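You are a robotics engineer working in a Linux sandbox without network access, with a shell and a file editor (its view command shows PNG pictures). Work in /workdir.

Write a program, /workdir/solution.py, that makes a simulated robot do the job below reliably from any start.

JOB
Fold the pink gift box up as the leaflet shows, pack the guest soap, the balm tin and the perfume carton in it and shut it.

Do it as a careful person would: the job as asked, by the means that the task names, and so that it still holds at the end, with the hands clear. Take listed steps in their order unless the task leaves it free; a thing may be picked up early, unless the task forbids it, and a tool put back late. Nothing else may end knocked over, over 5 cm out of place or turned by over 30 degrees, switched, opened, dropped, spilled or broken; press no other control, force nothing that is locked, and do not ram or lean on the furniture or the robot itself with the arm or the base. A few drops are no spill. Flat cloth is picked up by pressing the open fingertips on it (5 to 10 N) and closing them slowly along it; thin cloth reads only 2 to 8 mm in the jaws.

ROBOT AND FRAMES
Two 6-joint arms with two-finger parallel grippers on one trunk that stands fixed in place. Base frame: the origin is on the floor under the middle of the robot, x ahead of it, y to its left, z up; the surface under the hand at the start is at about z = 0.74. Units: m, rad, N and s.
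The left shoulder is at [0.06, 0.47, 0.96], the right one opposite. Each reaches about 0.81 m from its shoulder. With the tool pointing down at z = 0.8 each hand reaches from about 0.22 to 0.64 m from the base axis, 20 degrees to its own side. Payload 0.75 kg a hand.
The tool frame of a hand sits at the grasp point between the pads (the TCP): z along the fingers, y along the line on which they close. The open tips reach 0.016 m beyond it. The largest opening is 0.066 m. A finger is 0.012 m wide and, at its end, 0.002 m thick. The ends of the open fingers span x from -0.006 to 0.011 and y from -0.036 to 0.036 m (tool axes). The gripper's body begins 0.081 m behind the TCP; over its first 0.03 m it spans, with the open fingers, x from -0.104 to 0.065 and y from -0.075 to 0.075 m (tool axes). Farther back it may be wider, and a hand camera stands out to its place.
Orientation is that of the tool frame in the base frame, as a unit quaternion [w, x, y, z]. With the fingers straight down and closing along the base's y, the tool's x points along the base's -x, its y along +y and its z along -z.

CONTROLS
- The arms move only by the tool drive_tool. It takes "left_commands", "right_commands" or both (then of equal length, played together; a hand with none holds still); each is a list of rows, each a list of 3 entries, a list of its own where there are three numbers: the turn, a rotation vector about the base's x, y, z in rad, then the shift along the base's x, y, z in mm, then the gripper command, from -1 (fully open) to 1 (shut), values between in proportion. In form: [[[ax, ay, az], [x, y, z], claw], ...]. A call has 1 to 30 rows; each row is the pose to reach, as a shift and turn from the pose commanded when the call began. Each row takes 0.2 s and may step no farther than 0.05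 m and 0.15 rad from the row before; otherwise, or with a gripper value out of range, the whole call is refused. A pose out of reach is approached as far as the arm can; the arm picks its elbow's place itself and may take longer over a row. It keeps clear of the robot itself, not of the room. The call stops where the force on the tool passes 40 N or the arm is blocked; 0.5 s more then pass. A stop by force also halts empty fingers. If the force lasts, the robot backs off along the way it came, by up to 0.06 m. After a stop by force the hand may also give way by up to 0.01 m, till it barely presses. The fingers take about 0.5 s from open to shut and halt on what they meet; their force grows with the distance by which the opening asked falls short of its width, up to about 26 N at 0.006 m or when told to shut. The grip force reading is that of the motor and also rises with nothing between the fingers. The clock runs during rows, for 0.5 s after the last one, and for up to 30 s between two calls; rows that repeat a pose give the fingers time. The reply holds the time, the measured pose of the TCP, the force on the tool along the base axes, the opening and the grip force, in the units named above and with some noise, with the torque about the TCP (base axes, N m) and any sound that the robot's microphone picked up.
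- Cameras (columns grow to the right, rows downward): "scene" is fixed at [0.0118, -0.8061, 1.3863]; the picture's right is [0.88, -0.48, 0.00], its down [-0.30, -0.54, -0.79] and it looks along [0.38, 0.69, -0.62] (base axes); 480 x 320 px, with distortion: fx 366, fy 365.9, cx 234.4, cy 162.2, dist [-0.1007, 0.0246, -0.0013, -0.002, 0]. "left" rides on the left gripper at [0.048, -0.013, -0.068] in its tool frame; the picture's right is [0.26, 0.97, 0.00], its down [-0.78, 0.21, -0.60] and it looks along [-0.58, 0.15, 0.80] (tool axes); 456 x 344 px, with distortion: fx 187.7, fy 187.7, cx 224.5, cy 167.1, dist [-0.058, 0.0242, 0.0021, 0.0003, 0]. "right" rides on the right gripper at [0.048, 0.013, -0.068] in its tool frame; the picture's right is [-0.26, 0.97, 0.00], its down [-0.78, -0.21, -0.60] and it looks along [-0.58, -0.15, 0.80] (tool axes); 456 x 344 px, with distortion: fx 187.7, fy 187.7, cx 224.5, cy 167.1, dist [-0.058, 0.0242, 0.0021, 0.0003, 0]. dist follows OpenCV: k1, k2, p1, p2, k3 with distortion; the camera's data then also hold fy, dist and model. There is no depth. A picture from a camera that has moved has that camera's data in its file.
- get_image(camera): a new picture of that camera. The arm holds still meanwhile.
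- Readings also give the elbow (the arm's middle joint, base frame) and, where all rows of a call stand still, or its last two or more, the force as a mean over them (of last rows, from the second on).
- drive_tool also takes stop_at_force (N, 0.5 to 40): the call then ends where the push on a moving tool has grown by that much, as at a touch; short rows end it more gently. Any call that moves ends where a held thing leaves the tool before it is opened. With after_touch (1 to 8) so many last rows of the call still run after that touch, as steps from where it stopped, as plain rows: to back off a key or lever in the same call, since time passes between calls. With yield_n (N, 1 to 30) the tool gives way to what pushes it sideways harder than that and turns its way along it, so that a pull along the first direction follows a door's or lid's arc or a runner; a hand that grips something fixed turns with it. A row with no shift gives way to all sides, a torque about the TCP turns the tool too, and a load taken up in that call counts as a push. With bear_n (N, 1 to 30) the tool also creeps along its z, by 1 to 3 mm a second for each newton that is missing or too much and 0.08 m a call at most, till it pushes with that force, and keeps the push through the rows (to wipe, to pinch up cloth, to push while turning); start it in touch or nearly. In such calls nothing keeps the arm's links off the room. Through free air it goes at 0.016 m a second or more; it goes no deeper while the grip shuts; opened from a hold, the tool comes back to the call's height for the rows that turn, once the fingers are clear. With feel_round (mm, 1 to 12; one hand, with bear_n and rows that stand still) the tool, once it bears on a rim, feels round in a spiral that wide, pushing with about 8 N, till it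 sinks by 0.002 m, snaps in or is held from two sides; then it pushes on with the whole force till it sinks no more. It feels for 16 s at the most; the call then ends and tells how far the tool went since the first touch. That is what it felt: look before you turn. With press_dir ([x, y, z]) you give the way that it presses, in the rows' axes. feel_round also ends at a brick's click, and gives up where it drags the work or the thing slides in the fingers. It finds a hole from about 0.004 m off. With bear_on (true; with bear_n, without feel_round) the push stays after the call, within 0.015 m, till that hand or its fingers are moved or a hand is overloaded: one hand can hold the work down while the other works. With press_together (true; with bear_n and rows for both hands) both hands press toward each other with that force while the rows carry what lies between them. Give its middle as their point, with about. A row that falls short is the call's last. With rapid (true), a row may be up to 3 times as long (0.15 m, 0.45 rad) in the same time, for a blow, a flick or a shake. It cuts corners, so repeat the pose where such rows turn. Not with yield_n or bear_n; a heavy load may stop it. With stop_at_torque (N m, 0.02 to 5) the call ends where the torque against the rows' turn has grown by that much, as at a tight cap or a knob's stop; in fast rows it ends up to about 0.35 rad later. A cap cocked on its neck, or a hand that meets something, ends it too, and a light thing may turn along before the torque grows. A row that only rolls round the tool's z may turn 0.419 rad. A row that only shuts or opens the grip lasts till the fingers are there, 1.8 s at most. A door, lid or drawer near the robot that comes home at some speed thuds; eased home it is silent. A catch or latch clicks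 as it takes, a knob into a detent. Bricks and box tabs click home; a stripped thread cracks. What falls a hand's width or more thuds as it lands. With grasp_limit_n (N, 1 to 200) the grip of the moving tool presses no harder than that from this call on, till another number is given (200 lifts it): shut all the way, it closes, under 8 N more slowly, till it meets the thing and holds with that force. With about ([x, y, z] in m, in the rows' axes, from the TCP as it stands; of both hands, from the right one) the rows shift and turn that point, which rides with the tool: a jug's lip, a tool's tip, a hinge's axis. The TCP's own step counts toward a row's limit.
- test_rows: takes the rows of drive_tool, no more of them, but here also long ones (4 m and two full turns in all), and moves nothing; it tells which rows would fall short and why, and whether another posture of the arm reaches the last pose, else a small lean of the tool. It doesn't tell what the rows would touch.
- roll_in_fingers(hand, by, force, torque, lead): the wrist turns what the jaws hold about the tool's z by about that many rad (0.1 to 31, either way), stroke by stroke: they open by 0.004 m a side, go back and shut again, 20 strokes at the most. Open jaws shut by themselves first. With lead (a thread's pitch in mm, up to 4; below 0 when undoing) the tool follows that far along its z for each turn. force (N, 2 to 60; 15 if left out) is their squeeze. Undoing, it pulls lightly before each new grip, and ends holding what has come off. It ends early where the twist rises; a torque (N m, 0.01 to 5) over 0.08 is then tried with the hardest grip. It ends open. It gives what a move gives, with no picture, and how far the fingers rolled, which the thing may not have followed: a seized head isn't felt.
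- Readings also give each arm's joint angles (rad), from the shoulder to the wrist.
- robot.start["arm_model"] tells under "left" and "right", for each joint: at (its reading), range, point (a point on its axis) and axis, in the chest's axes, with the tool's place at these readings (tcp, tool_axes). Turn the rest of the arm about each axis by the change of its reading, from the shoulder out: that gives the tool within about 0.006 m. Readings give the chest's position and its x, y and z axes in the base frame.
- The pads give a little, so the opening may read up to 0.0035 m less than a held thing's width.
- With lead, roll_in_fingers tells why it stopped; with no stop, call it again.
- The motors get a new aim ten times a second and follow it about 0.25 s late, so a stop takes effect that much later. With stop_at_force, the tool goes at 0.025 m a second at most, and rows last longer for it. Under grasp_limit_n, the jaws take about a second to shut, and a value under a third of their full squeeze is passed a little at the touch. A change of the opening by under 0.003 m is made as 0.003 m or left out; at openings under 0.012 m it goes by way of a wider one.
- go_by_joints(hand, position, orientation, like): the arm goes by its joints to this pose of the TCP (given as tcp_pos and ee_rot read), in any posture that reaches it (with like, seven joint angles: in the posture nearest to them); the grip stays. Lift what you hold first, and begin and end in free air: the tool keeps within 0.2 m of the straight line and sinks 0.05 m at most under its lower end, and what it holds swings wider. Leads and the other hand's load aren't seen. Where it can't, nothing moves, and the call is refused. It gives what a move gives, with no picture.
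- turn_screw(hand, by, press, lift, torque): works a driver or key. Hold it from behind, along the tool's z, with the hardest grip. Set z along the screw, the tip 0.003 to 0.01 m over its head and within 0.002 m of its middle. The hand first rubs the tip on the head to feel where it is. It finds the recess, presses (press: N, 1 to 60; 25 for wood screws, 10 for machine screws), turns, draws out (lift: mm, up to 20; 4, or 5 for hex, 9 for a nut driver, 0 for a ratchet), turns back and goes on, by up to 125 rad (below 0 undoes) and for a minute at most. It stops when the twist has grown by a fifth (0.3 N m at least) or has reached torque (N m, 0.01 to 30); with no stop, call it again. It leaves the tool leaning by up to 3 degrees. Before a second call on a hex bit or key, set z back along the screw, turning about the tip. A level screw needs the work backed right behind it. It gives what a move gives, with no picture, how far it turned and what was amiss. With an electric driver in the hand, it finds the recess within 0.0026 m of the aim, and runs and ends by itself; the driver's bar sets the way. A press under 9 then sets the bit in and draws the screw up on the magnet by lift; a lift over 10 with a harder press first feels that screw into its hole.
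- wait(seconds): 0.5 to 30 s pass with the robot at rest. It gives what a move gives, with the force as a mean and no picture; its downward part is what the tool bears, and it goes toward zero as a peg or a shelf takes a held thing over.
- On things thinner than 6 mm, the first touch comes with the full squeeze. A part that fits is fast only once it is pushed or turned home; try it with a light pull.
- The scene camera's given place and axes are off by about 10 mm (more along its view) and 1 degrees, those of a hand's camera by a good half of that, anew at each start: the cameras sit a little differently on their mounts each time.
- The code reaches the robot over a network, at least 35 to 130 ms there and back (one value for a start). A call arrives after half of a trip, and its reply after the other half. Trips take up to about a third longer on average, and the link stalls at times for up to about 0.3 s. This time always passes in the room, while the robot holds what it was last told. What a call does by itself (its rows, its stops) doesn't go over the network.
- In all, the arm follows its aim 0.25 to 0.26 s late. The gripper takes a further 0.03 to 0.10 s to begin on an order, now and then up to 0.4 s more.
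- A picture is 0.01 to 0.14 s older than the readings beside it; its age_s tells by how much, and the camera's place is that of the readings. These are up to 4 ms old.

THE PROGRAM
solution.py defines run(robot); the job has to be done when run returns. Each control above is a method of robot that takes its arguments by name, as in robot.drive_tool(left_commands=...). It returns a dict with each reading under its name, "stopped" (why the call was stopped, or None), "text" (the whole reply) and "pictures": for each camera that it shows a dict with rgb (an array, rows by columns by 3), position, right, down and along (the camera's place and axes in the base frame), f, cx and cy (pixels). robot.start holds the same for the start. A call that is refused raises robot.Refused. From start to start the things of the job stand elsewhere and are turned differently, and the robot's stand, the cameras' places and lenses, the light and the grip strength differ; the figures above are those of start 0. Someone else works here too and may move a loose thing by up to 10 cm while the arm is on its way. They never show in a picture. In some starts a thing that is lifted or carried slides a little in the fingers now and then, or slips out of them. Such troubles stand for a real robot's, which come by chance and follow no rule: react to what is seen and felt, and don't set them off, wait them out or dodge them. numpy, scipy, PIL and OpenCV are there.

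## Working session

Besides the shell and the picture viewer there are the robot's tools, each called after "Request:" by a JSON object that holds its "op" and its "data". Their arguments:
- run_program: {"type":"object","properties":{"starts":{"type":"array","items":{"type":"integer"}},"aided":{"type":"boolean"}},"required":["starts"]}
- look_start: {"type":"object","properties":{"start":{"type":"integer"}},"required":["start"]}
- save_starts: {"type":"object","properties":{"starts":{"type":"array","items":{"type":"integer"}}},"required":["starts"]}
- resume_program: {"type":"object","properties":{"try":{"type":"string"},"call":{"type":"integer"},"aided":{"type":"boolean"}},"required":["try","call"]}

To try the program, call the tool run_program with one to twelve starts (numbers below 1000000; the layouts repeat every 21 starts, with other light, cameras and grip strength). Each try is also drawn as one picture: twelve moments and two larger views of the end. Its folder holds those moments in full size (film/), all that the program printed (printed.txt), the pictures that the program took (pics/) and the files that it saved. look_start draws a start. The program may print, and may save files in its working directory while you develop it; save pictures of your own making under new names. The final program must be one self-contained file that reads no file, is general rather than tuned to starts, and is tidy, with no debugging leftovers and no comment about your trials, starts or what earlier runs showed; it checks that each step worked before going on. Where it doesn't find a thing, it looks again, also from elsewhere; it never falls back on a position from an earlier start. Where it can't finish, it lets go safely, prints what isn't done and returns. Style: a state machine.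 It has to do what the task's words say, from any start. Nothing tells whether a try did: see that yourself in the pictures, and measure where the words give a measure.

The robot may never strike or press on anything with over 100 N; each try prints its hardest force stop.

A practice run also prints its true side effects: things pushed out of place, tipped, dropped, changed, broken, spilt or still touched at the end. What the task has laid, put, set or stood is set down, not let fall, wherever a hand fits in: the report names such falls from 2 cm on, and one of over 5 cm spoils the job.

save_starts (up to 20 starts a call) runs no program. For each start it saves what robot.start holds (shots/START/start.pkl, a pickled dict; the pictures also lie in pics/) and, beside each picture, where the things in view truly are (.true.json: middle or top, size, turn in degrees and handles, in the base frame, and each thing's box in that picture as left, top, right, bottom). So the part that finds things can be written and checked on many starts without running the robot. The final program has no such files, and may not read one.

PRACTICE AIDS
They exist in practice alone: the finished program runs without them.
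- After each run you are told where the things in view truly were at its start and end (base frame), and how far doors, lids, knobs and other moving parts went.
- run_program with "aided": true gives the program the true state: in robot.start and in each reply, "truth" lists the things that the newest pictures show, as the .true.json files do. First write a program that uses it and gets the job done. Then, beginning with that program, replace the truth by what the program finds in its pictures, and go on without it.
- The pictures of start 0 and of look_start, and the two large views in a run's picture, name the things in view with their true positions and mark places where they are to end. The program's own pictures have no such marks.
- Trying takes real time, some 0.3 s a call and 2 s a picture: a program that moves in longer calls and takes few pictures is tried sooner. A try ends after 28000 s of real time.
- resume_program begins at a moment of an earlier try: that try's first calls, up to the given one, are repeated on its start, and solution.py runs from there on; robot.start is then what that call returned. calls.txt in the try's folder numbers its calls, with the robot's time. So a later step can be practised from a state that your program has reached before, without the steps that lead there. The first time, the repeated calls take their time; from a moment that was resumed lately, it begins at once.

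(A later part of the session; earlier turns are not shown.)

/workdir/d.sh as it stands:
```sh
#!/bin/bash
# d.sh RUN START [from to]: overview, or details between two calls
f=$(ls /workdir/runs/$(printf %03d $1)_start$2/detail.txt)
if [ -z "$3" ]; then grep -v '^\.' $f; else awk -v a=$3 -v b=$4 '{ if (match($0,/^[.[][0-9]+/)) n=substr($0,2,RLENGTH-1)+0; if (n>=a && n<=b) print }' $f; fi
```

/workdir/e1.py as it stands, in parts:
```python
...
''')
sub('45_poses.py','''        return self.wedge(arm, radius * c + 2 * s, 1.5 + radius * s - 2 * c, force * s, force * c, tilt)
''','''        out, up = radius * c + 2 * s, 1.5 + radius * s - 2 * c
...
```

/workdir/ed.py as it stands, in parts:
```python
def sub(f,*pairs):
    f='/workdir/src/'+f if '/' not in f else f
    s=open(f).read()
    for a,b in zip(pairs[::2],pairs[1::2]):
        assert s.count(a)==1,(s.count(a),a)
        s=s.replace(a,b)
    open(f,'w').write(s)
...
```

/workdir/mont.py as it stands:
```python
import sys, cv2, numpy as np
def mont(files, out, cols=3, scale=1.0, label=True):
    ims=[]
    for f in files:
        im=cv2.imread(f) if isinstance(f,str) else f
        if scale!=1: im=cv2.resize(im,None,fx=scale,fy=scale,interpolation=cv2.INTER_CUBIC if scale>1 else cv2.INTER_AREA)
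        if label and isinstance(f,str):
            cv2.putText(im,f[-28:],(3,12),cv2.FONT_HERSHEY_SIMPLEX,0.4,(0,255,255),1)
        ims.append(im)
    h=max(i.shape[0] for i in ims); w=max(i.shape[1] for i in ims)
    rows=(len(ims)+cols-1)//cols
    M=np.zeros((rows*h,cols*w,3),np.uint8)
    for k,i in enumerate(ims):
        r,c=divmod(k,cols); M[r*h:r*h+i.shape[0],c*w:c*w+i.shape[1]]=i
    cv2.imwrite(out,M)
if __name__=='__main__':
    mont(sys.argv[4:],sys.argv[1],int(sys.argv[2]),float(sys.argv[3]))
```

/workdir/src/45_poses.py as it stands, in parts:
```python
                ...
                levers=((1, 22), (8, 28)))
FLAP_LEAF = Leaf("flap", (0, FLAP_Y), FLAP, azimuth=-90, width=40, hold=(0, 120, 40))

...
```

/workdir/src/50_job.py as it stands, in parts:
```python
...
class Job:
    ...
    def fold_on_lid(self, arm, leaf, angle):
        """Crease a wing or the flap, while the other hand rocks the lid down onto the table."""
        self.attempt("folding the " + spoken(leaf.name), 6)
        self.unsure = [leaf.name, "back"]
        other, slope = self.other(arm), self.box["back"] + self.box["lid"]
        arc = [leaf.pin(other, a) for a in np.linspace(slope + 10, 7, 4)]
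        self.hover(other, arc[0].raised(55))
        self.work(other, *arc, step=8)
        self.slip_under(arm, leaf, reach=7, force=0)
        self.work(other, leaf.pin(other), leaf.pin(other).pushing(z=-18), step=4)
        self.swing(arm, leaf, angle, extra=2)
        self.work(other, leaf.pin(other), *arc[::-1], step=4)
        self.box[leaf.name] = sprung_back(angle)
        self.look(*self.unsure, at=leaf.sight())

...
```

```bash
cd /workdir && ./d.sh 74 126 352 417; echo; ./d.sh 74 138 361 400
```

```text
[352] 731.7 turn
[352] 731.7 wings
.352 hover:1491 l[-25.1 109.6 85.5] e[-1.1 -1. -3.1] w0.0 |
.353 hovermis 0.002
.354 fold_on_lid:2078 l[-24.6 118.7 10. ] e[-0.6 0.6 -1.1] w0.0 | @=(335,15,-89) tilt=16
.355 slip_under:1820 r[111.9 160.5 28.9] e[-0.1 1. -0.5] w40.1 |
.356 slip_under:1822 r[94.3 160.3 15.8] e[1.2 0.8 -1.5] w40.1 |
.357 fold_on_lid:2080 l[-23.8 118.9 3. ] e[0.2 0.4 -1. ] w0.0 | @=(337,15,-89) tilt=22 lid=0 w+=13
.358 swing:1833 r[87.7 161.9 24.5] e[11.4 2.5 -10.6] w40.9 | w+=34
.359 swing:1835 r[39.1 155.5 15.8] e[-1.8 -3.9 2. ] w40.1 | w+=172
.360 swing:1836 r[111.5 158.8 81.2] e[1.5 -0.6 -3.3] w40.1 | w+=91
.361 fold_on_lid:2082 l[-23.3 111.1 33.1] e[0.7 0.5 -0.5] w0.0 | @=(333,15,-89) tilt=0
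.362 look:1513 r[121.1 33.2 173.5] e[0.6 -0.1 0.5] w65.5 l[-67.1 37.4 174.5] e[0.3 4.1 1.6] w65.9 |
  LOOK err[-2.2 -1.7 -0.5] mis 0.000 back 24/22 w+ 97/91 |
[365] 759.9 wings
.365 hover:1491 r[24.4 107.9 89.3] e[0.4 -1.4 -1.2] w0.0 |
.366 hovermis 0.000
.367 fold_on_lid:2078 r[24.9 117. 8.1] e[0.9 -1.1 -2.9] w0.0 | @=(336,15,-89) tilt=18
.368 slip_under:1820 l[-112.8 160.1 29.5] e[-0.8 0.7 -0.2] w40.3 |
.369 slip_under:1822 l[-94.6 161. 15.9] e[-1.5 1.6 -1.6] w40.5 | @=(335,14,-89)
.370 fold_on_lid:2080 r[22.7 118.3 3.4] e[-1.3 -0.2 -0.3] w0.0 | @=(337,14,-89) tilt=22 w-=11
.371 swing:1833 l[-79.5 162.1 32.8] e[-3.3 2.6 -2.5] w41.0 | w-=55
.372 swing:1835 l[-40.4 159.1 15.6] e[0.4 -0.4 1.7] w40.3 | w-=172
.373 swing:1836 l[-110.4 160.1 84.4] e[-0.4 0.6 -0.3] w40.3 | w-=91
.374 fold_on_lid:2082 r[24.5 107.8 33.3] e[0.5 -1.5 -2.2] w0.0 | @=(332,13,-89) tilt=0
.375 look:1513 r[64.2 31.2 173.5] e[-1.5 -1.5 0.5] w65.9 l[-121.8 33.4 175.4] e[0.3 -0.5 2.5] w65.9 |
  LOOK err[-2.3 -2.  -0.7] mis 0.000 back 24/22 w+ 97/91 w- 96/91 |
[378] 786.8 wings
[378] 786.8 advance
.378 rest:1472 r[352.4 -58.8 307.7] e[1.3 -1.4 4.3] w65.9 l[-334.1 -54.9 308.1] e[-3.2 -0.4 4.3] w65.9 |
  GIFT guest soap [536.5 302.8  90.5] [-0.5 -2.2 -0.5]
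  GIFT perfume carton [ 304.2 -437.6    1. ] [-6.8 -1.6  0. ]
  GIFT balm tin [620.6 242.8   6.5] [-1.4 -3.2 51.5]
[381] 790.7 clear
[381] 790.7 turn
.381 rest:1472 r[352.5 -59.2 308. ] e[1.5 -1.9 4.6] w65.9 |
.382 hover:1491 l[-86.7 22.7 73. ] e[0.2 0.2 -0.4] w30.0 |
.383 hovermis 0.000
.384 turn:1767 l[-86.6 21.7 22.3] e[0.3 -0.8 -1.2] w1.7 | @=(332,12,-89)
.385 turn:1769 l[4.2 -37.5 26.5] e[0.9 -0.9 -0. ] w1.7 | @=(382,-12,1) tilt=1
.386 turn:1771 l[-87. 21.5 69.9] e[-0.1 -1. -3.5] w29.8 | @=(382,-13,1) tilt=0
.387 look:1513 r[-73.5 -73.1 174.1] e[-0.5 0.4 1.1] w65.9 l[-71.2 115.2 175.9] e[2.1 0.8 2.9] w65.7 |
  LOOK err[-3.4 -1.6 -1. ] mis 0.000 w+ 97/91 w- 96/91 |
[390] 811.4 turn
[390] 811.4 flap
.390 rest:1472 l[-105.8 357. 310.4] e[-1.1 0.7 6.6] w65.7 |
.391 hover:1491 r[1.6 110.2 89.9] e[-0.9 -0.2 -2.3] w0.0 |
.392 hovermis 0.001
.393 fold_on_lid:2078 r[2.2 118. 5.4] e[-0.3 -1.5 -6.1] w0.0 | @=(382,-8,1) tilt=22
.394 slip_under:1820 l[4.6 228.2 30.4] e[2.1 -1.2 1.5] w39.7 |
.395 slip_under:1822 l[4.2 211.5 17.4] e[1.7 1.1 0.6] w39.7 | @=(382,-14,1)
.396 fold_on_lid:2080 r[1.4 119.7 3.8] e[-1.1 -0.3 0. ] w0.0 | @=(383,-13,1)
.397 swing:1833 l[2.6 194.1 37.1] e[0.1 -6.2 5.1] w39.7 |
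.398 swing:1835 l[-3.6 163.8 30.4] e[-6.1 -6.5 0.4] w39.7 | inner=93
.399 swing:1836 l[3. 228. 86.7] e[0.5 0.6 2.7] w39.7 |
.400 fold_on_lid:2082 r[1.9 109.2 34.1] e[-0.6 -1.3 -3.1] w0.0 | @=(383,-18,1) tilt=0
.401 look:1513 r[-72.9 47.9 172.4] e[0.2 0.9 -0.6] w65.5 l[-74.3 234.8 175.8] e[-1.2 -0.2 2.9] w65.5 |
  LOOK err[-2.7 -1.1 -0.7] mis 0.000 back 23/22 flap 0/0 w+ 97/91 w- 96/91 |
[404] 842.7 flap
.404 hover:1491 r[1. 109.1 89. ] e[-1.5 -1.7 -2.6] w0.0 |
.405 hovermis 0.000
.406 fold_on_lid:2078 r[0. 117.4 4.9] e[-2.5 -2.2 -6.6] w0.0 | @=(383,-13,1) tilt=22
.407 slip_under:1820 l[2.6 230.4 29.9] e[0.1 1.1 0.9] w40.3 | tilt=21
.408 slip_under:1822 l[5.6 210.6 17.7] e[3.1 0.2 1. ] w40.3 | @=(383,-16,1) tilt=22
.409 fold_on_lid:2080 r[1.4 120.4 4.1] e[-1.1 0.4 0.4] w0.0 | @=(385,-13,1)
.410 swing:1833 l[1.5 193.8 36. ] e[-1. -6.5 4. ] w40.3 |
.411 swing:1835 l[-2.8 163.5 29.1] e[-5.3 -6.8 -0.9] w40.3 |
.412 swing:1836 l[3.1 228.5 87.5] e[0.6 1.1 3.5] w40.3 |
.413 fold_on_lid:2082 r[2.2 109.4 33.5] e[-0.3 -1.4 -3.1] w0.0 | @=(385,-18,1) tilt=0
.414 look:1513 r[-71.7 47.1 171.8] e[1.8 -0.3 -1.2] w65.7 l[-73.3 235.4 177.7] e[-0.6 0.1 4.8] w65.9 |
  LOOK err[-2.9 -1.2 -1.1] mis 0.000 back 23/22 flap 0/0 w+ 97/91 w- 96/91 |
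[417] 869.0 flap
.417 hover:1491 r[1.3 108.9 87.4] e[-1.2 -1.7 -4.5] w0.0 |

[361] 743.9 turn
[361] 743.9 wings
.361 hover:1491 l[-23.2 112.2 89.5] e[0.8 1.5 1.2] w0.0 |
.362 hovermis 0.000
.363 fold_on_lid:2078 l[-25.5 118.6 11. ] e[-1.5 0.6 -0. ] w0.0 | @=(319,78,-90) tilt=15
.364 slip_under:1820 r[112.4 159.6 29.1] e[0.3 0.1 -1.4] w39.8 | @=(319,78,-89)
.365 slip_under:1822 r[97.2 163.1 17.3] e[4.2 3.7 -1.1] w39.8 |
.366 fold_on_lid:2080 l[-24.5 117.9 3.4] e[-0.5 -0.6 -0.4] w0.0 | @=(321,78,-90) tilt=22 lid=0 w+=8
.367 swing:1833 r[86.3 165.6 31. ] e[10.1 6.1 -5.2] w40.8 | @=(322,77,-89) w+=40
.368 swing:1835 r[40.5 156.2 16.5] e[-0.3 -3.2 1.7] w39.8 | w+=172
.369 swing:1836 r[112.6 159.4 80.8] e[2.6 -0.1 -4.8] w39.8 | w+=91
.370 fold_on_lid:2082 l[-23.2 110.4 32. ] e[0.8 -0.3 -1.3] w0.0 | @=(317,77,-89) tilt=0
.371 look:1513 r[121. 30. 171.6] e[0.7 -3.1 -1.4] w65.5 l[-67.7 33.5 173.8] e[-0.4 0.7 1.1] w66.0 |
  LOOK err[-8.1 -2.8 -0.3] mis 0.000 back 25/22 lid -4/-0 be+ 90/96 w+ 97/91 |
[374] 772.1 wings
.374 hover:1491 r[25.8 107.3 85.5] e[1.8 -2.9 -4.5] w0.0 |
.375 hovermis 0.001
.376 fold_on_lid:2078 r[26.3 117.7 5.9] e[2.3 -0.4 -6.2] w0.0 | @=(322,77,-89) tilt=21
.377 slip_under:1820 l[-113.5 160.1 30.5] e[-1.5 0.7 1. ] w40.0 |
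.378 slip_under:1822 l[-93.6 161.7 18.5] e[-0.6 2.3 1.2] w40.0 | @=(322,76,-92)
.379 fold_on_lid:2080 r[24. 117.3 3.9] e[-0. -1.2 -0.9] w0.0 | @=(323,77,-92) tilt=22
.380 swing:1833 l[-66. 153.8 37.8] e[10.3 -5.6 2.6] w40.0 |
.381 swing:1835 l[-38.7 152.3 11.7] e[2.1 -7.1 -2.1] w39.8 |
.382 swing:1836 l[-111.1 158.8 85.2] e[-1.1 -0.6 0.7] w40.0 |
.383 fold_on_lid:2082 r[25.2 109.3 31.7] e[1.2 -1. -3.3] w0.0 | @=(319,77,-92) tilt=0
.384 look:1513 r[64.4 31.3 171.6] e[-0.8 -0.8 -1.4] w66.0 l[-123.9 33.8 174.8] e[-1.5 0. 2.1] w65.5 |
  LOOK err[-7.9 -2.4  0.2] mis 0.000 back 25/22 lid -4/-0 be+ 90/96 w+ 97/91 w- -1/0 |
[387] 798.5 wings
.387 hover:1491 r[25.4 108.8 87.6] e[1.4 -1.3 -2.6] w0.0 |
.388 hovermis 0.000
.389 fold_on_lid:2078 r[26.3 117.2 4.7] e[2.3 -0.9 -7.3] w0.0 | @=(324,77,-92) tilt=22
.390 slip_under:1820 l[-111.9 160.6 30. ] e[0.1 1.1 0.5] w39.5 | tilt=21
.391 slip_under:1822 l[-94. 162.1 18.9] e[-1. 2.7 1.5] w39.5 | @=(321,76,-93) tilt=22
.392 fold_on_lid:2080 r[24.6 118.3 4.7] e[0.6 -0.2 -0.1] w0.0 | @=(322,77,-93)
.393 swing:1833 l[-64.9 154.4 39.1] e[11.4 -5.1 3.9] w39.5 |
.394 swing:1835 l[-37.6 151.3 12.1] e[3.2 -8.1 -1.7] w39.5 |
.395 swing:1836 l[-111.3 159.3 83.6] e[-1.3 -0.1 -0.9] w39.5 |
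.396 fold_on_lid:2082 r[24.6 108.9 32. ] e[0.6 -1.3 -3.3] w0.0 | @=(318,77,-93) tilt=0
.397 look:1513 r[68.3 37.4 172.6] e[-0. 1.2 -0.4] w66.0 l[-120.1 30.9 175.1] e[-0.8 1.3 2.4] w66.0 |
  LOOK err[-8.1 -1.9 -0.5] mis 0.001 back 25/22 lid -4/-0 be+ 90/96 w+ 97/91 w- -0/0 |
[400] 825.0 wings
.400 hover:1491 r[26.1 109.3 87.1] e[2.1 -0.9 -3.1] w0.0 |
```

```bash
cd /workdir && for s in 127 131 132 136 140 142 146; do echo == $s; grep -E '^\[.*(wings|flap)$' runs/074_start$s/detail.txt | tr '\n' ' '; echo; done; ls runs/074_start126 runs/074_start126/film
```

```text
== 127
[367] 764.2 wings [380] 792.2 wings [393] 819.2 wings [406] 845.6 wings [418] 870.3 flap [432] 901.8 flap 
== 131
[374] 773.5 wings [387] 801.3 wings [400] 828.4 wings [412] 852.9 flap [426] 884.5 flap [439] 911.2 flap [452] 937.5 flap [465] 963.9 flap [478] 990.3 flap [491] 1016.7 flap 
== 132
[364] 776.6 wings [377] 805.2 wings [390] 833.1 wings [402] 858.8 flap [416] 892.0 flap [429] 919.8 flap [442] 946.7 flap [455] 974.3 flap 
== 136
[362] 743.8 wings [375] 771.4 wings [388] 798.3 wings [400] 823.1 flap [414] 854.5 flap [427] 880.9 flap [440] 907.1 flap [453] 933.2 flap [466] 959.5 flap [479] 986.0 flap 
== 140
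[359] 737.5 wings [372] 765.2 wings [385] 791.8 wings [398] 820.0 wings [410] 845.1 flap [424] 876.9 flap 
== 142
[380] 782.5 wings [393] 809.5 wings [406] 836.2 wings [419] 863.0 wings [432] 890.3 wings [444] 914.8 flap [458] 946.5 flap 
== 146
[369] 781.7 wings [382] 810.5 wings [395] 838.4 wings [408] 866.3 wings [421] 894.5 wings [433] 919.7 flap [447] 952.3 flap 
runs/074_start126:
calls.txt
detail.txt
film
film.png
log.pkl
pics
printed.txt
snap.pkl
solution.py

runs/074_start126/film:
00_0s.png
01_35s.png
02_85s.png
03_114s.png
04_164s.png
05_233s.png
06_329s.png
07_454s.png
08_625s.png
09_732s.png
10_859s.png
11_984s.png
```

```bash
cd /workdir && for s in 126 127 131 132 136 138 140 142 146; do echo == $s; grep -E 'fold_on_lid:(2078|2080)' runs/074_start$s/detail.txt | sed 's/fold_on_lid://; s/w0.0//' | paste - - | awk '{print}' | cut -c1-190; done
```

```text
== 126
.354 2078 l[-24.6 118.7 10. ] e[-0.6 0.6 -1.1]  | @=(335,15,-89) tilt=16	.357 2080 l[-23.8 118.9 3. ] e[0.2 0.4 -1. ]  | @=(337,15,-89) tilt=22 lid=0 w+=13
.367 2078 r[24.9 117. 8.1] e[0.9 -1.1 -2.9]  | @=(336,15,-89) tilt=18	.370 2080 r[22.7 118.3 3.4] e[-1.3 -0.2 -0.3]  | @=(337,14,-89) tilt=22 w-=11
.393 2078 r[2.2 118. 5.4] e[-0.3 -1.5 -6.1]  | @=(382,-8,1) tilt=22	.396 2080 r[1.4 119.7 3.8] e[-1.1 -0.3 0. ]  | @=(383,-13,1)
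.406 2078 r[0. 117.4 4.9] e[-2.5 -2.2 -6.6]  | @=(383,-13,1) tilt=22	.409 2080 r[1.4 120.4 4.1] e[-1.1 0.4 0.4]  | @=(385,-13,1)
.419 2078 r[0.8 117.4 5.6] e[-1.7 -2.1 -5.9]  | @=(385,-13,1) tilt=22	.422 2080 r[1.9 121. 4.7] e[-0.6 1. 0.9]  | @=(387,-11,0) tilt=21
.432 2078 r[0.8 117.4 4.5] e[-1.7 -2.1 -6.9]  | @=(387,-10,0) tilt=21	.435 2080 r[1.2 120.1 4.3] e[-1.3 0.1 0.5]  |
.445 2078 r[1.4 117.7 4.8] e[-1.1 -1.8 -6.6]  | @=(389,-13,0) tilt=21	.448 2080 r[2.1 120.1 3.4] e[-0.4 0.1 -0.4]  |
.458 2078 r[1.9 118.9 5. ] e[-0.6 -0.6 -6.5]  | @=(390,-16,0) tilt=21	.461 2080 r[1.7 121.4 4.1] e[-0.8 1.4 0.4]  | @=(391,-19,-1)
== 127
.369 2078 l[-23.2 118.2 11. ] e[0.8 0.1 -0.8]  | @=(319,43,-91) tilt=14	.372 2080 l[-24.5 119.4 4.5] e[-0.5 0.9 -0.1]  | @=(321,44,-90) tilt=20 lid=0 w+=9
.382 2078 r[27.4 118. 4.1] e[3.4 -0.1 -6.6]  | @=(321,44,-90) tilt=20	.385 2080 r[24.1 118.2 2.9] e[0.1 -0.3 -0.6]  |
.395 2078 r[27.1 118.4 7.1] e[3.1 0.4 -3.7]  | @=(318,41,-92) tilt=18	.398 2080 r[24.9 119.1 3.2] e[0.9 0.6 -0.3]  | tilt=21 w-=8
.421 2078 r[2.4 116.6 5.4] e[-0.1 -2.9 -5.8]  | @=(389,-9,-1) tilt=20	.424 2080 r[3.3 119. 4.2] e[0.8 -1. 0.7]  | tilt=21 flap=7
== 131
.376 2078 l[-27. 117.8 5.9] e[-3. -0.3 -5.4]  | @=(382,-10,-89) tilt=19	.379 2080 l[-25.2 119. 3.9] e[-1.2 0.5 -0.1]  | @=(383,-8,-89) tilt=22 lid=0 w+=6
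.389 2078 r[24.6 116.8 8.5] e[0.6 -1.2 -4.1]  | @=(382,-9,-88) tilt=19	.392 2080 r[24.2 118.1 5.6] e[0.2 -0.4 0.2]  | @=(384,-10,-89) tilt=22 w-=6
.415 2078 r[1.7 117.8 7.1] e[-0.8 -1.8 -6. ]  | @=(376,-3,1) tilt=22	.418 2080 r[3.1 119.4 4.5] e[0.6 -0.6 -0.9]  | @=(377,-10,1)
.428 2078 r[2.3 117.4 6.2] e[-0.2 -2.2 -7. ]  | @=(377,-10,0) tilt=21	.431 2080 r[2.3 120.5 5. ] e[-0.2 0.5 -0.4]  | @=(377,-15,0) tilt=22
.441 2078 r[0.8 118.8 7. ] e[-1.7 -0.7 -6.1]  | @=(377,-15,0) tilt=21	.444 2080 r[2.3 121. 4.7] e[-0.2 1. -0.7]  | @=(379,-19,0) tilt=22
.454 2078 r[0.1 118.8 7.5] e[-2.4 -0.7 -5.6]  | @=(379,-20,0) tilt=21	.457 2080 r[2.5 120.8 5.7] e[0. 0.8 0.3]  | @=(381,-24,0) tilt=22
.467 2078 r[1.9 117.8 7.1] e[-0.6 -1.7 -6. ]  | @=(381,-24,-1) tilt=21	.470 2080 r[3.1 119.8 4.8] e[0.6 -0.2 -0.6]  | @=(383,-29,0) tilt=22
.480 2078 r[0.4 118.4 8.5] e[-2.1 -1.1 -4.7]  | @=(383,-30,0) tilt=19	.483 2080 r[3.1 120.3 5.2] e[0.6 0.3 -0.2]  | @=(384,-32,0) tilt=22 flap=10
== 132
.366 2078 l[-24. 117.6 9.9] e[-0. -0.5 -1.3]  | @=(349,-15,-89) tilt=17	.369 2080 l[-23.8 118.5 4.4] e[0.2 0. 0.4]  | @=(351,-14,-89) tilt=22 lid=0 w+=11
.379 2078 r[24.8 118.1 8.1] e[0.8 0. -1.8]  | @=(350,-15,-88) tilt=18	.382 2080 r[22.7 118. 2. ] e[-1.3 -0.5 -0.7]  | @=(351,-14,-88) tilt=22 w-=7
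.405 2078 r[1.7 117.4 4.4] e[-0.8 -2.2 -6.1]  | @=(396,-36,1) tilt=22	.408 2080 r[3.5 120.3 3.4] e[1. 0.3 0.7]  |
.418 2078 r[1.4 117.8 4.4] e[-1.1 -1.8 -6. ]  | @=(397,-44,1) tilt=21	.421 2080 r[2.6 120.9 4. ] e[0.1 0.9 1.3]  |
.431 2078 r[1.7 117.2 4.5] e[-0.8 -2.3 -5.9]  | @=(398,-51,1) tilt=22	.434 2080 r[2.6 120.5 3.9] e[0.1 0.5 1.2]  |
.444 2078 r[2.6 118.8 5.8] e[0.1 -0.8 -4.7]  | @=(398,-60,1) tilt=20	.447 2080 r[4.4 120. 3.3] e[1.9 0. 0.6]  | @=(400,-61,1) tilt=22 flap=9
== 136
.364 2078 l[-25.4 118.6 9.3] e[-1.4 0.6 -2. ]  | @=(365,-15,-91) tilt=18	.367 2080 l[-24.5 119.5 3.7] e[-0.5 1. -0.3]  | @=(367,-12,-91) tilt=23 lid=0 w+=9
.377 2078 r[26.9 118.3 8.7] e[2.9 0.2 -3. ]  | @=(367,-13,-90) tilt=19	.380 2080 r[25.2 119.1 3.7] e[1.2 0.6 -0.7]  | @=(368,-13,-90) tilt=23 w-=12
.403 2078 r[1.4 117.7 5.8] e[-1.1 -1.8 -6.4]  | @=(381,-9,-1) tilt=23	.406 2080 r[3.4 118.7 5.1] e[0.9 -1.3 0.7]  | @=(383,-15,0)
.416 2078 r[1.3 116.4 5.4] e[-1.2 -3.1 -6.8]  | @=(383,-15,0) tilt=23	.419 2080 r[3.9 118.8 4.8] e[1.4 -1.2 0.3]  | @=(385,-20,0)
.429 2078 r[2.1 116.9 6.6] e[-0.4 -2.6 -5.6]  | @=(386,-20,0) tilt=23	.432 2080 r[3.1 119.8 4.1] e[0.6 -0.2 -0.4]  | @=(387,-26,0)
.442 2078 r[1.4 116.9 5.5] e[-1.1 -2.7 -6.7]  | @=(387,-26,0) tilt=23	.445 2080 r[2.4 119. 4.3] e[-0.1 -1. -0.2]  | @=(389,-31,1)
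.455 2078 r[2.3 117.6 5.9] e[-0.2 -2. -6.3]  | @=(389,-31,1) tilt=23	.458 2080 r[2.8 118.9 4.9] e[0.3 -1.1 0.4]  | @=(390,-37,1)
.468 2078 r[3.2 118.6 7.5] e[0.7 -0.9 -4.7]  | @=(391,-38,1) tilt=21	.471 2080 r[5.1 118.7 4. ] e[2.6 -1.3 -0.5]  | @=(393,-40,1) tilt=23 flap=6
== 138
.363 2078 l[-25.5 118.6 11. ] e[-1.5 0.6 -0. ]  | @=(319,78,-90) tilt=15	.366 2080 l[-24.5 117.9 3.4] e[-0.5 -0.6 -0.4]  | @=(321,78,-90) tilt=22 lid=0 w+=8
.376 2078 r[26.3 117.7 5.9] e[2.3 -0.4 -6.2]  | @=(322,77,-89) tilt=21	.379 2080 r[24. 117.3 3.9] e[-0. -1.2 -0.9]  | @=(323,77,-92) tilt=22
.389 2078 r[26.3 117.2 4.7] e[2.3 -0.9 -7.3]  | @=(324,77,-92) tilt=22	.392 2080 r[24.6 118.3 4.7] e[0.6 -0.2 -0.1]  | @=(322,77,-93)
.402 2078 r[25.9 117.6 5.8] e[1.9 -0.4 -6.2]  | @=(322,77,-93) tilt=21	.405 2080 r[24.5 118.8 4. ] e[0.5 0.3 -0.9]  | @=(321,76,-95) tilt=22
.415 2078 r[26. 116.8 6.8] e[2. -1.2 -5.3]  | @=(321,76,-95) tilt=20	.418 2080 r[23.6 117.5 4.1] e[-0.4 -1. -0.8]  | @=(320,76,-98) tilt=22
.437 2078 r[26.4 116.1 5.8] e[2.4 -1.9 -6.3]  | @=(322,76,-90) tilt=21	.440 2080 r[24.1 118.2 4.1] e[0.1 -0.3 -0.7]  | @=(322,75,-93) tilt=22
.450 2078 r[26.6 116.8 5.2] e[2.6 -1.2 -6.9]  | @=(322,75,-93) tilt=21	.453 2080 r[24.1 117.2 3.5] e[0.1 -1.3 -1.3]  | @=(323,75,-96) tilt=22
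== 140
.361 2078 l[-25.5 117.7 4.9] e[-1.5 -0.4 -6.2]  | @=(325,-99,-82) tilt=19	.364 2080 l[-24.3 118.6 3.5] e[-0.3 0.1 -0.4]  | tilt=21 lid=0
.374 2078 l[-25.5 117.4 5.7] e[-1.5 -0.6 -5.5]  | @=(324,-98,-81) tilt=19	.377 2080 l[-23.5 118.3 4.3] e[0.5 -0.2 0.4]  | @=(324,-97,-80) tilt=21 w+=6
.387 2078 r[24.9 119.3 10.3] e[0.9 1.2 -0.7]  | @=(323,-98,-80) tilt=16	.390 2080 r[24.6 119.5 3.2] e[0.6 1. -0.5]  | @=(325,-98,-80) tilt=21 w-=11
.413 2078 r[2.5 118.8 9.6] e[0. -0.7 -2. ]  | @=(392,-51,8) tilt=16	.416 2080 r[2.8 120.3 4. ] e[0.3 0.3 0.2]  | @=(392,-49,8) tilt=21 lid=2 flap=9
== 142
.382 2078 l[-26.6 118. 4.6] e[-2.6 -0.1 -7. ]  | @=(398,2,-90) tilt=20 lid=0	.385 2080 l[-24.1 119.9 4.9] e[-0.1 1.4 0.5]  | @=(399,2,-89)
.395 2078 l[-26.7 119.1 5.3] e[-2.7 1.1 -6.3]  | @=(399,2,-89) tilt=19	.398 2080 l[-24.3 118.8 5.1] e[-0.3 0.3 0.7]  | @=(398,3,-87) tilt=20
.408 2078 l[-25.4 120. 9. ] e[-1.4 1.9 -2.6]  | @=(397,3,-87) tilt=16	.411 2080 l[-25.5 120.2 5.1] e[-1.5 1.7 0.7]  | @=(398,3,-87) tilt=20 w+=7
.421 2078 r[25.7 117.3 7.1] e[1.7 -0.8 -5.1]  | @=(398,2,-87) tilt=19	.424 2080 r[24.9 120.1 5.4] e[0.9 1.6 0.5]  | tilt=20 w-=3
.447 2078 r[1. 118.1 6.6] e[-1.5 -1.4 -6.1]  | @=(401,-25,0) tilt=18	.450 2080 r[4.1 119.3 4.8] e[1.6 -0.7 -0.2]  | @=(403,-26,0) tilt=20 flap=10
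== 146
.371 2078 l[-26.2 118.2 6.6] e[-2.2 0.1 -4.9]  | @=(391,-3,-90) tilt=20	.374 2080 l[-24.2 119.4 5.1] e[-0.2 0.9 0.8]  | @=(392,-2,-89) tilt=22 lid=0
.384 2078 l[-26.1 116.1 4.3] e[-2.1 -2. -7.2]  | @=(393,-3,-89) tilt=22	.387 2080 l[-24.3 119.2 4.7] e[-0.3 0.7 0.4]  |
.397 2078 l[-24.4 117.8 7.5] e[-0.4 -0.3 -4. ]  | @=(392,-3,-89) tilt=19	.400 2080 l[-24.3 118.3 3.8] e[-0.3 -0.2 -0.4]  | tilt=22 w+=6
.410 2078 r[26.5 116.6 4.9] e[2.5 -1.4 -5.7]  | @=(394,-3,-88) tilt=20	.413 2080 r[24.9 117.7 3.8] e[0.9 -0.8 0.5]  | @=(394,-6,-88) tilt=22 w-=6
.436 2078 r[1.6 116.4 5.1] e[-0.9 -3.1 -6. ]  | @=(399,-27,-1) tilt=21	.439 2080 r[4.1 119.4 4.9] e[1.6 -0.6 1.5]  | @=(401,-30,-1) tilt=23 flap=9
```

```bash
cd /workdir && cat L.py lag.py; cat ed.py; cat pl.py
```

```text
import glob,json,pickle,time,sys,os
for _f in sorted(glob.glob('/workdir/src/*.py')): exec(compile(open(_f).read(),_f,'exec'))
from mont import mont
np.set_printoptions(precision=1,suppress=True,linewidth=200)
def load(n,s='*'): return pickle.load(open(glob.glob(f'/workdir/runs/{n:03d}_start{s}/log.pkl')[0],'rb'))
def shot(i):
    S=pickle.load(open(f'/workdir/shots/{i}/start.pkl','rb')); T={}
    for f in glob.glob(f'/workdir/shots/{i}/pics/*.true.json'):
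        for t in json.load(open(f))['things']: T[t['name']]=t
    return S,T
def tplace(t): return V(t['centre'][0]*1000,t['centre'][1]*1000,t['yaw'])
def views_of(L,arms=None):
    arms=arms or [Arm(h,L[0]['r']) for h in('right','left')]; vs=[]
    for l in L[1:]:
        for a in arms: a.read(l['r'])
        for c,d in l['r']['pictures'].items(): v=View(d,{a.name:a for a in arms}.get(c)); v.d=d; v.truth=l['truth']; vs.append(v)
    return arms,vs
def bgr(v):
    d=v.d; K=V((d['f'],0,d['cx']),(0,d['fy'],d['cy']),(0,0,1)); return cv2.undistort(d['rgb'],K,d['dist'])[...,::-1].copy()
def classes(v):
    im=bgr(v)//2
    for m,c in((v.table,(160,80,0)),(v.pink,(120,60,255)),(v.paper,(255,255,255)),(v.gifts[SOAP],(0,255,0)),(v.gifts[TIN],(0,220,255)),(v.gifts[CARTON],(255,0,200))): im[m]=c
    return im
def draw(v,polys,im=None,z=1,err=np.zeros(6),col=(0,255,0)):
    im=cv2.resize(bgr(v),None,fx=z,fy=z,interpolation=cv2.INTER_CUBIC) if im is None else im
    cv2.polylines(im,[np.int32(16*((v.pixels(p,err)+.5)*z-.5)) for p in polys],True,col,1,cv2.LINE_AA,4); return im
def tname(n): return 'pink gift box '+({'front':'front wall','top':'wall top','inner':'inner wall','back':'back wall','flap':'lid flap'}.get(n,n) if isinstance(n,str) else ('right ' if n[1]>0 else 'left ')+n[0].replace('wing','lid wing'))
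def short(n): return n if isinstance(n,str) else ''.join(w[0] for w in n[0].split())+'+-'[n[1]<0]
def tbox(T): return Box(np.r_[tplace(T['pink gift box']),[T.get(tname(p.name),{}).get('now',0) for p in PANELS[1:]]])
def look_at(L,i):
    """views and data of the look that ended at or before call i"""
    i=min(i,len(L)-1)
    while 'look' not in L[i]: i-=1
    k=L[i]['look']; vs=[]; j=i
    for eye,axes in k['cams'][::-1]:
        while L[j]['tool']!='get_image': j-=1
        d=list(L[j]['r']['pictures'].values())[0]; v=View(d); v.d=d; v.eye,v.axes=eye,axes; vs.insert(0,v); j-=1
    return vs,k,L[i]['truth']
_src=open('/workdir/dev/wrap.py').read()
exec(_src[_src.index('def thaw'):_src.index('def run(')])
def job_at(n,s,clock):
    S=pickle.load(open(f'/workdir/runs/{n:03d}_start{s}/snap.pkl','rb'))
    return thaw(pickle.loads(S[min(S,key=lambda k:abs(k[0]-clock))]))
from L import *
def data(L,h):
    a=Arm(h,L[0]['r']); p,R=a.nominal(a.joints); out=[]; dirn=np.zeros(6)
    for i,l in enumerate(L[1:],1):
        q0=a.joints.copy(); a.read(l['r']); k=l['k']
        if l['tool']=='go_by_joints' and k['hand']==h:
            w,x,y,z=k['orientation']; p,R=1000*V(*k['position'])-TABLE,Rotation.from_quat([x,y,z,w]).as_matrix()
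        if l['tool']=='drive_tool' and h+'_commands' in k:
            Q=[a.solve(p,R)[0]]+[a.solve(p+V(*r[1]),rot(r[0])@R)[0] for r in k[h+'_commands']]; r=k[h+'_commands'][-1]; p,R=p+V(*r[1]),rot(r[0])@R
            if l['r']['stopped']: p,R=a.nominal(a.joints); continue
            d=np.diff(Q,axis=0); last=d[np.abs(d).max(1)>1e-4]
            if len(last)>=3 and p[2]>60: out.append((i,np.where((last[-3:]>1e-3).all(0),1,np.where((last[-3:]<-1e-3).all(0),-1,0)),(Q[-1]-a.joints)*1000,a.joints,last[-1]*1000))
        elif l['tool']=='drive_tool' and 'force' in (l['r']['stopped'] or ''): p,R=a.nominal(a.joints)
    return out
if __name__=='__main__':
  for n,s in((46,7),(53,4),(53,13),(53,17),(53,2)):
    L=load(n,s)
    for h in('right','left'):
        D=data(L,h); S=np.array([d[1] for d in D]); E=np.array([d[2] for d in D])
        print(s,h[0],len(D),' | '.join(' '.join(f'{np.median(E[S[:,j]==k,j]):5.1f}±{E[S[:,j]==k,j].std():3.1f}' for k in(-1,1)) for j in range(6)))
def sub(f,*pairs):
    f='/workdir/src/'+f if '/' not in f else f
    s=open(f).read()
    for a,b in zip(pairs[::2],pairs[1::2]):
        assert s.count(a)==1,(s.count(a),a)
        s=s.replace(a,b)
    open(f,'w').write(s)
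def between(f,a,b,new):
    f='/workdir/src/'+f if '/' not in f else f
    s=open(f).read(); assert s.count(a)==1,(s.count(a),a)
    i=s.index(a); j=s.index(b,i+len(a)); open(f,'w').write(s[:i]+new+s[j:])
from L import *
seen={}
for d in sorted(glob.glob('runs/0[5-7]*/snap.pkl'),reverse=True):
    n,s=d.split('/')[1].split('_start'); n=int(n); s=int(s)
    if s%21 in seen or n not in (56,57,58,62,72): continue
    try: j=job_at(n,s,45)
    except Exception as e: continue
    if not j.stages: continue
    seen[s%21]=j
for k,j in sorted(seen.items()):
    st=plan_stages(j.room,j.arms,j.box)
    m=lambda s:round(float(min(j.room.margin(a,p.at(s.box.place)) for a,p in s.poses)))
    print(k,'old',j.stages[-2].box.place.astype(int),m(j.stages[-2]),'new',st[2].box.place.astype(int),st[2].lean,m(st[2]),st[3].box.place.astype(int),m(st[3]),round(float(j.room.margin(j.left,lid_pull(j.left,60).raised(80).at(st[3].box.place)))))
```

```bash
cd /workdir && python3 - <<'P'
from ed import *
sub('50_job.py','np.linspace(slope + 10, 7, 4)','np.linspace(slope + 10, 12.5, 4)')
sub('45_poses.py','azimuth=-90, width=40, hold=(0, 120, 40))','azimuth=-90, width=56, hold=(0, 120, 40))')
P
python3 pl.py; ./mk.sh src/*.py dev/wrap.py dev/x1.py
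```

```text
0 old [290   0 -90] 30 new [340  30 -90] -7 30 [380 -15   0] 30 106
1 old [290   0 -90] 29 new [310  30 -90] -7 35 [380 -15   0] 30 101
2 old [290   0 -90] 34 new [350   0 -90] -7 39 [400 -30   0] 31 112
3 old [340   0 -90] 30 new [390   0 -90] -7 37 [400 -30   0] 31 113
4 old [290   0 -90] 34 new [350 -30 -90] -7 46 [390 -30   0] 39 110
5 old [290   0 -90] 32 new [380 -15 -90] -7 35 [380 -15   0] 30 109
6 old [330   0 -90] 32 new [330 -45 -90] -7 38 [390 -45   0] 47 113
7 old [290   0 -90] 29 new [360   0 -90] -7 43 [380 -15   0] 30 101
8 old [450  15  90] 34 new [380 -15 -90] -7 31 [380 -15   0] 30 102
9 old [340   0 -90] 31 new [390   0 -90] -7 38 [380 -15   0] 30 108
10 old [290   0 -90] 31 new [350  15 -90] -7 34 [380 -15   0] 30 103
11 old [290   0 -90] 31 new [370 -15 -90] -7 33 [380 -15   0] 30 113
12 old [300   0 -90] 30 new [310  75 -90] -7 32 [380 -15   0] 30 103
13 old [340   0 -90] 30 new [390   0 -90] -7 37 [380 -15   0] 30 106
14 old [450 -45  90] 30 new [ 320 -105  -83] -7 26 [380 -60   7] 39 105
15 old [290   0 -90] 28 new [380  15 -90] -7 35 [380 -15   0] 30 100
16 old [330   0 -90] 34 new [390   0 -90] -7 36 [400 -30   0] 31 112
17 old [330   0 -90] 35 new [390   0 -90] -7 37 [400 -30   0] 31 110
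18 old [330   0 -90] 31 new [390   0 -90] -7 36 [380 -15   0] 30 100
19 old [450   0  90] 39 new [390   0 -90] -7 38 [400 -30   0] 31 117
20 old [340   0 -90] 30 new [390   0 -90] -7 37 [400 -30   0] 31 111
```

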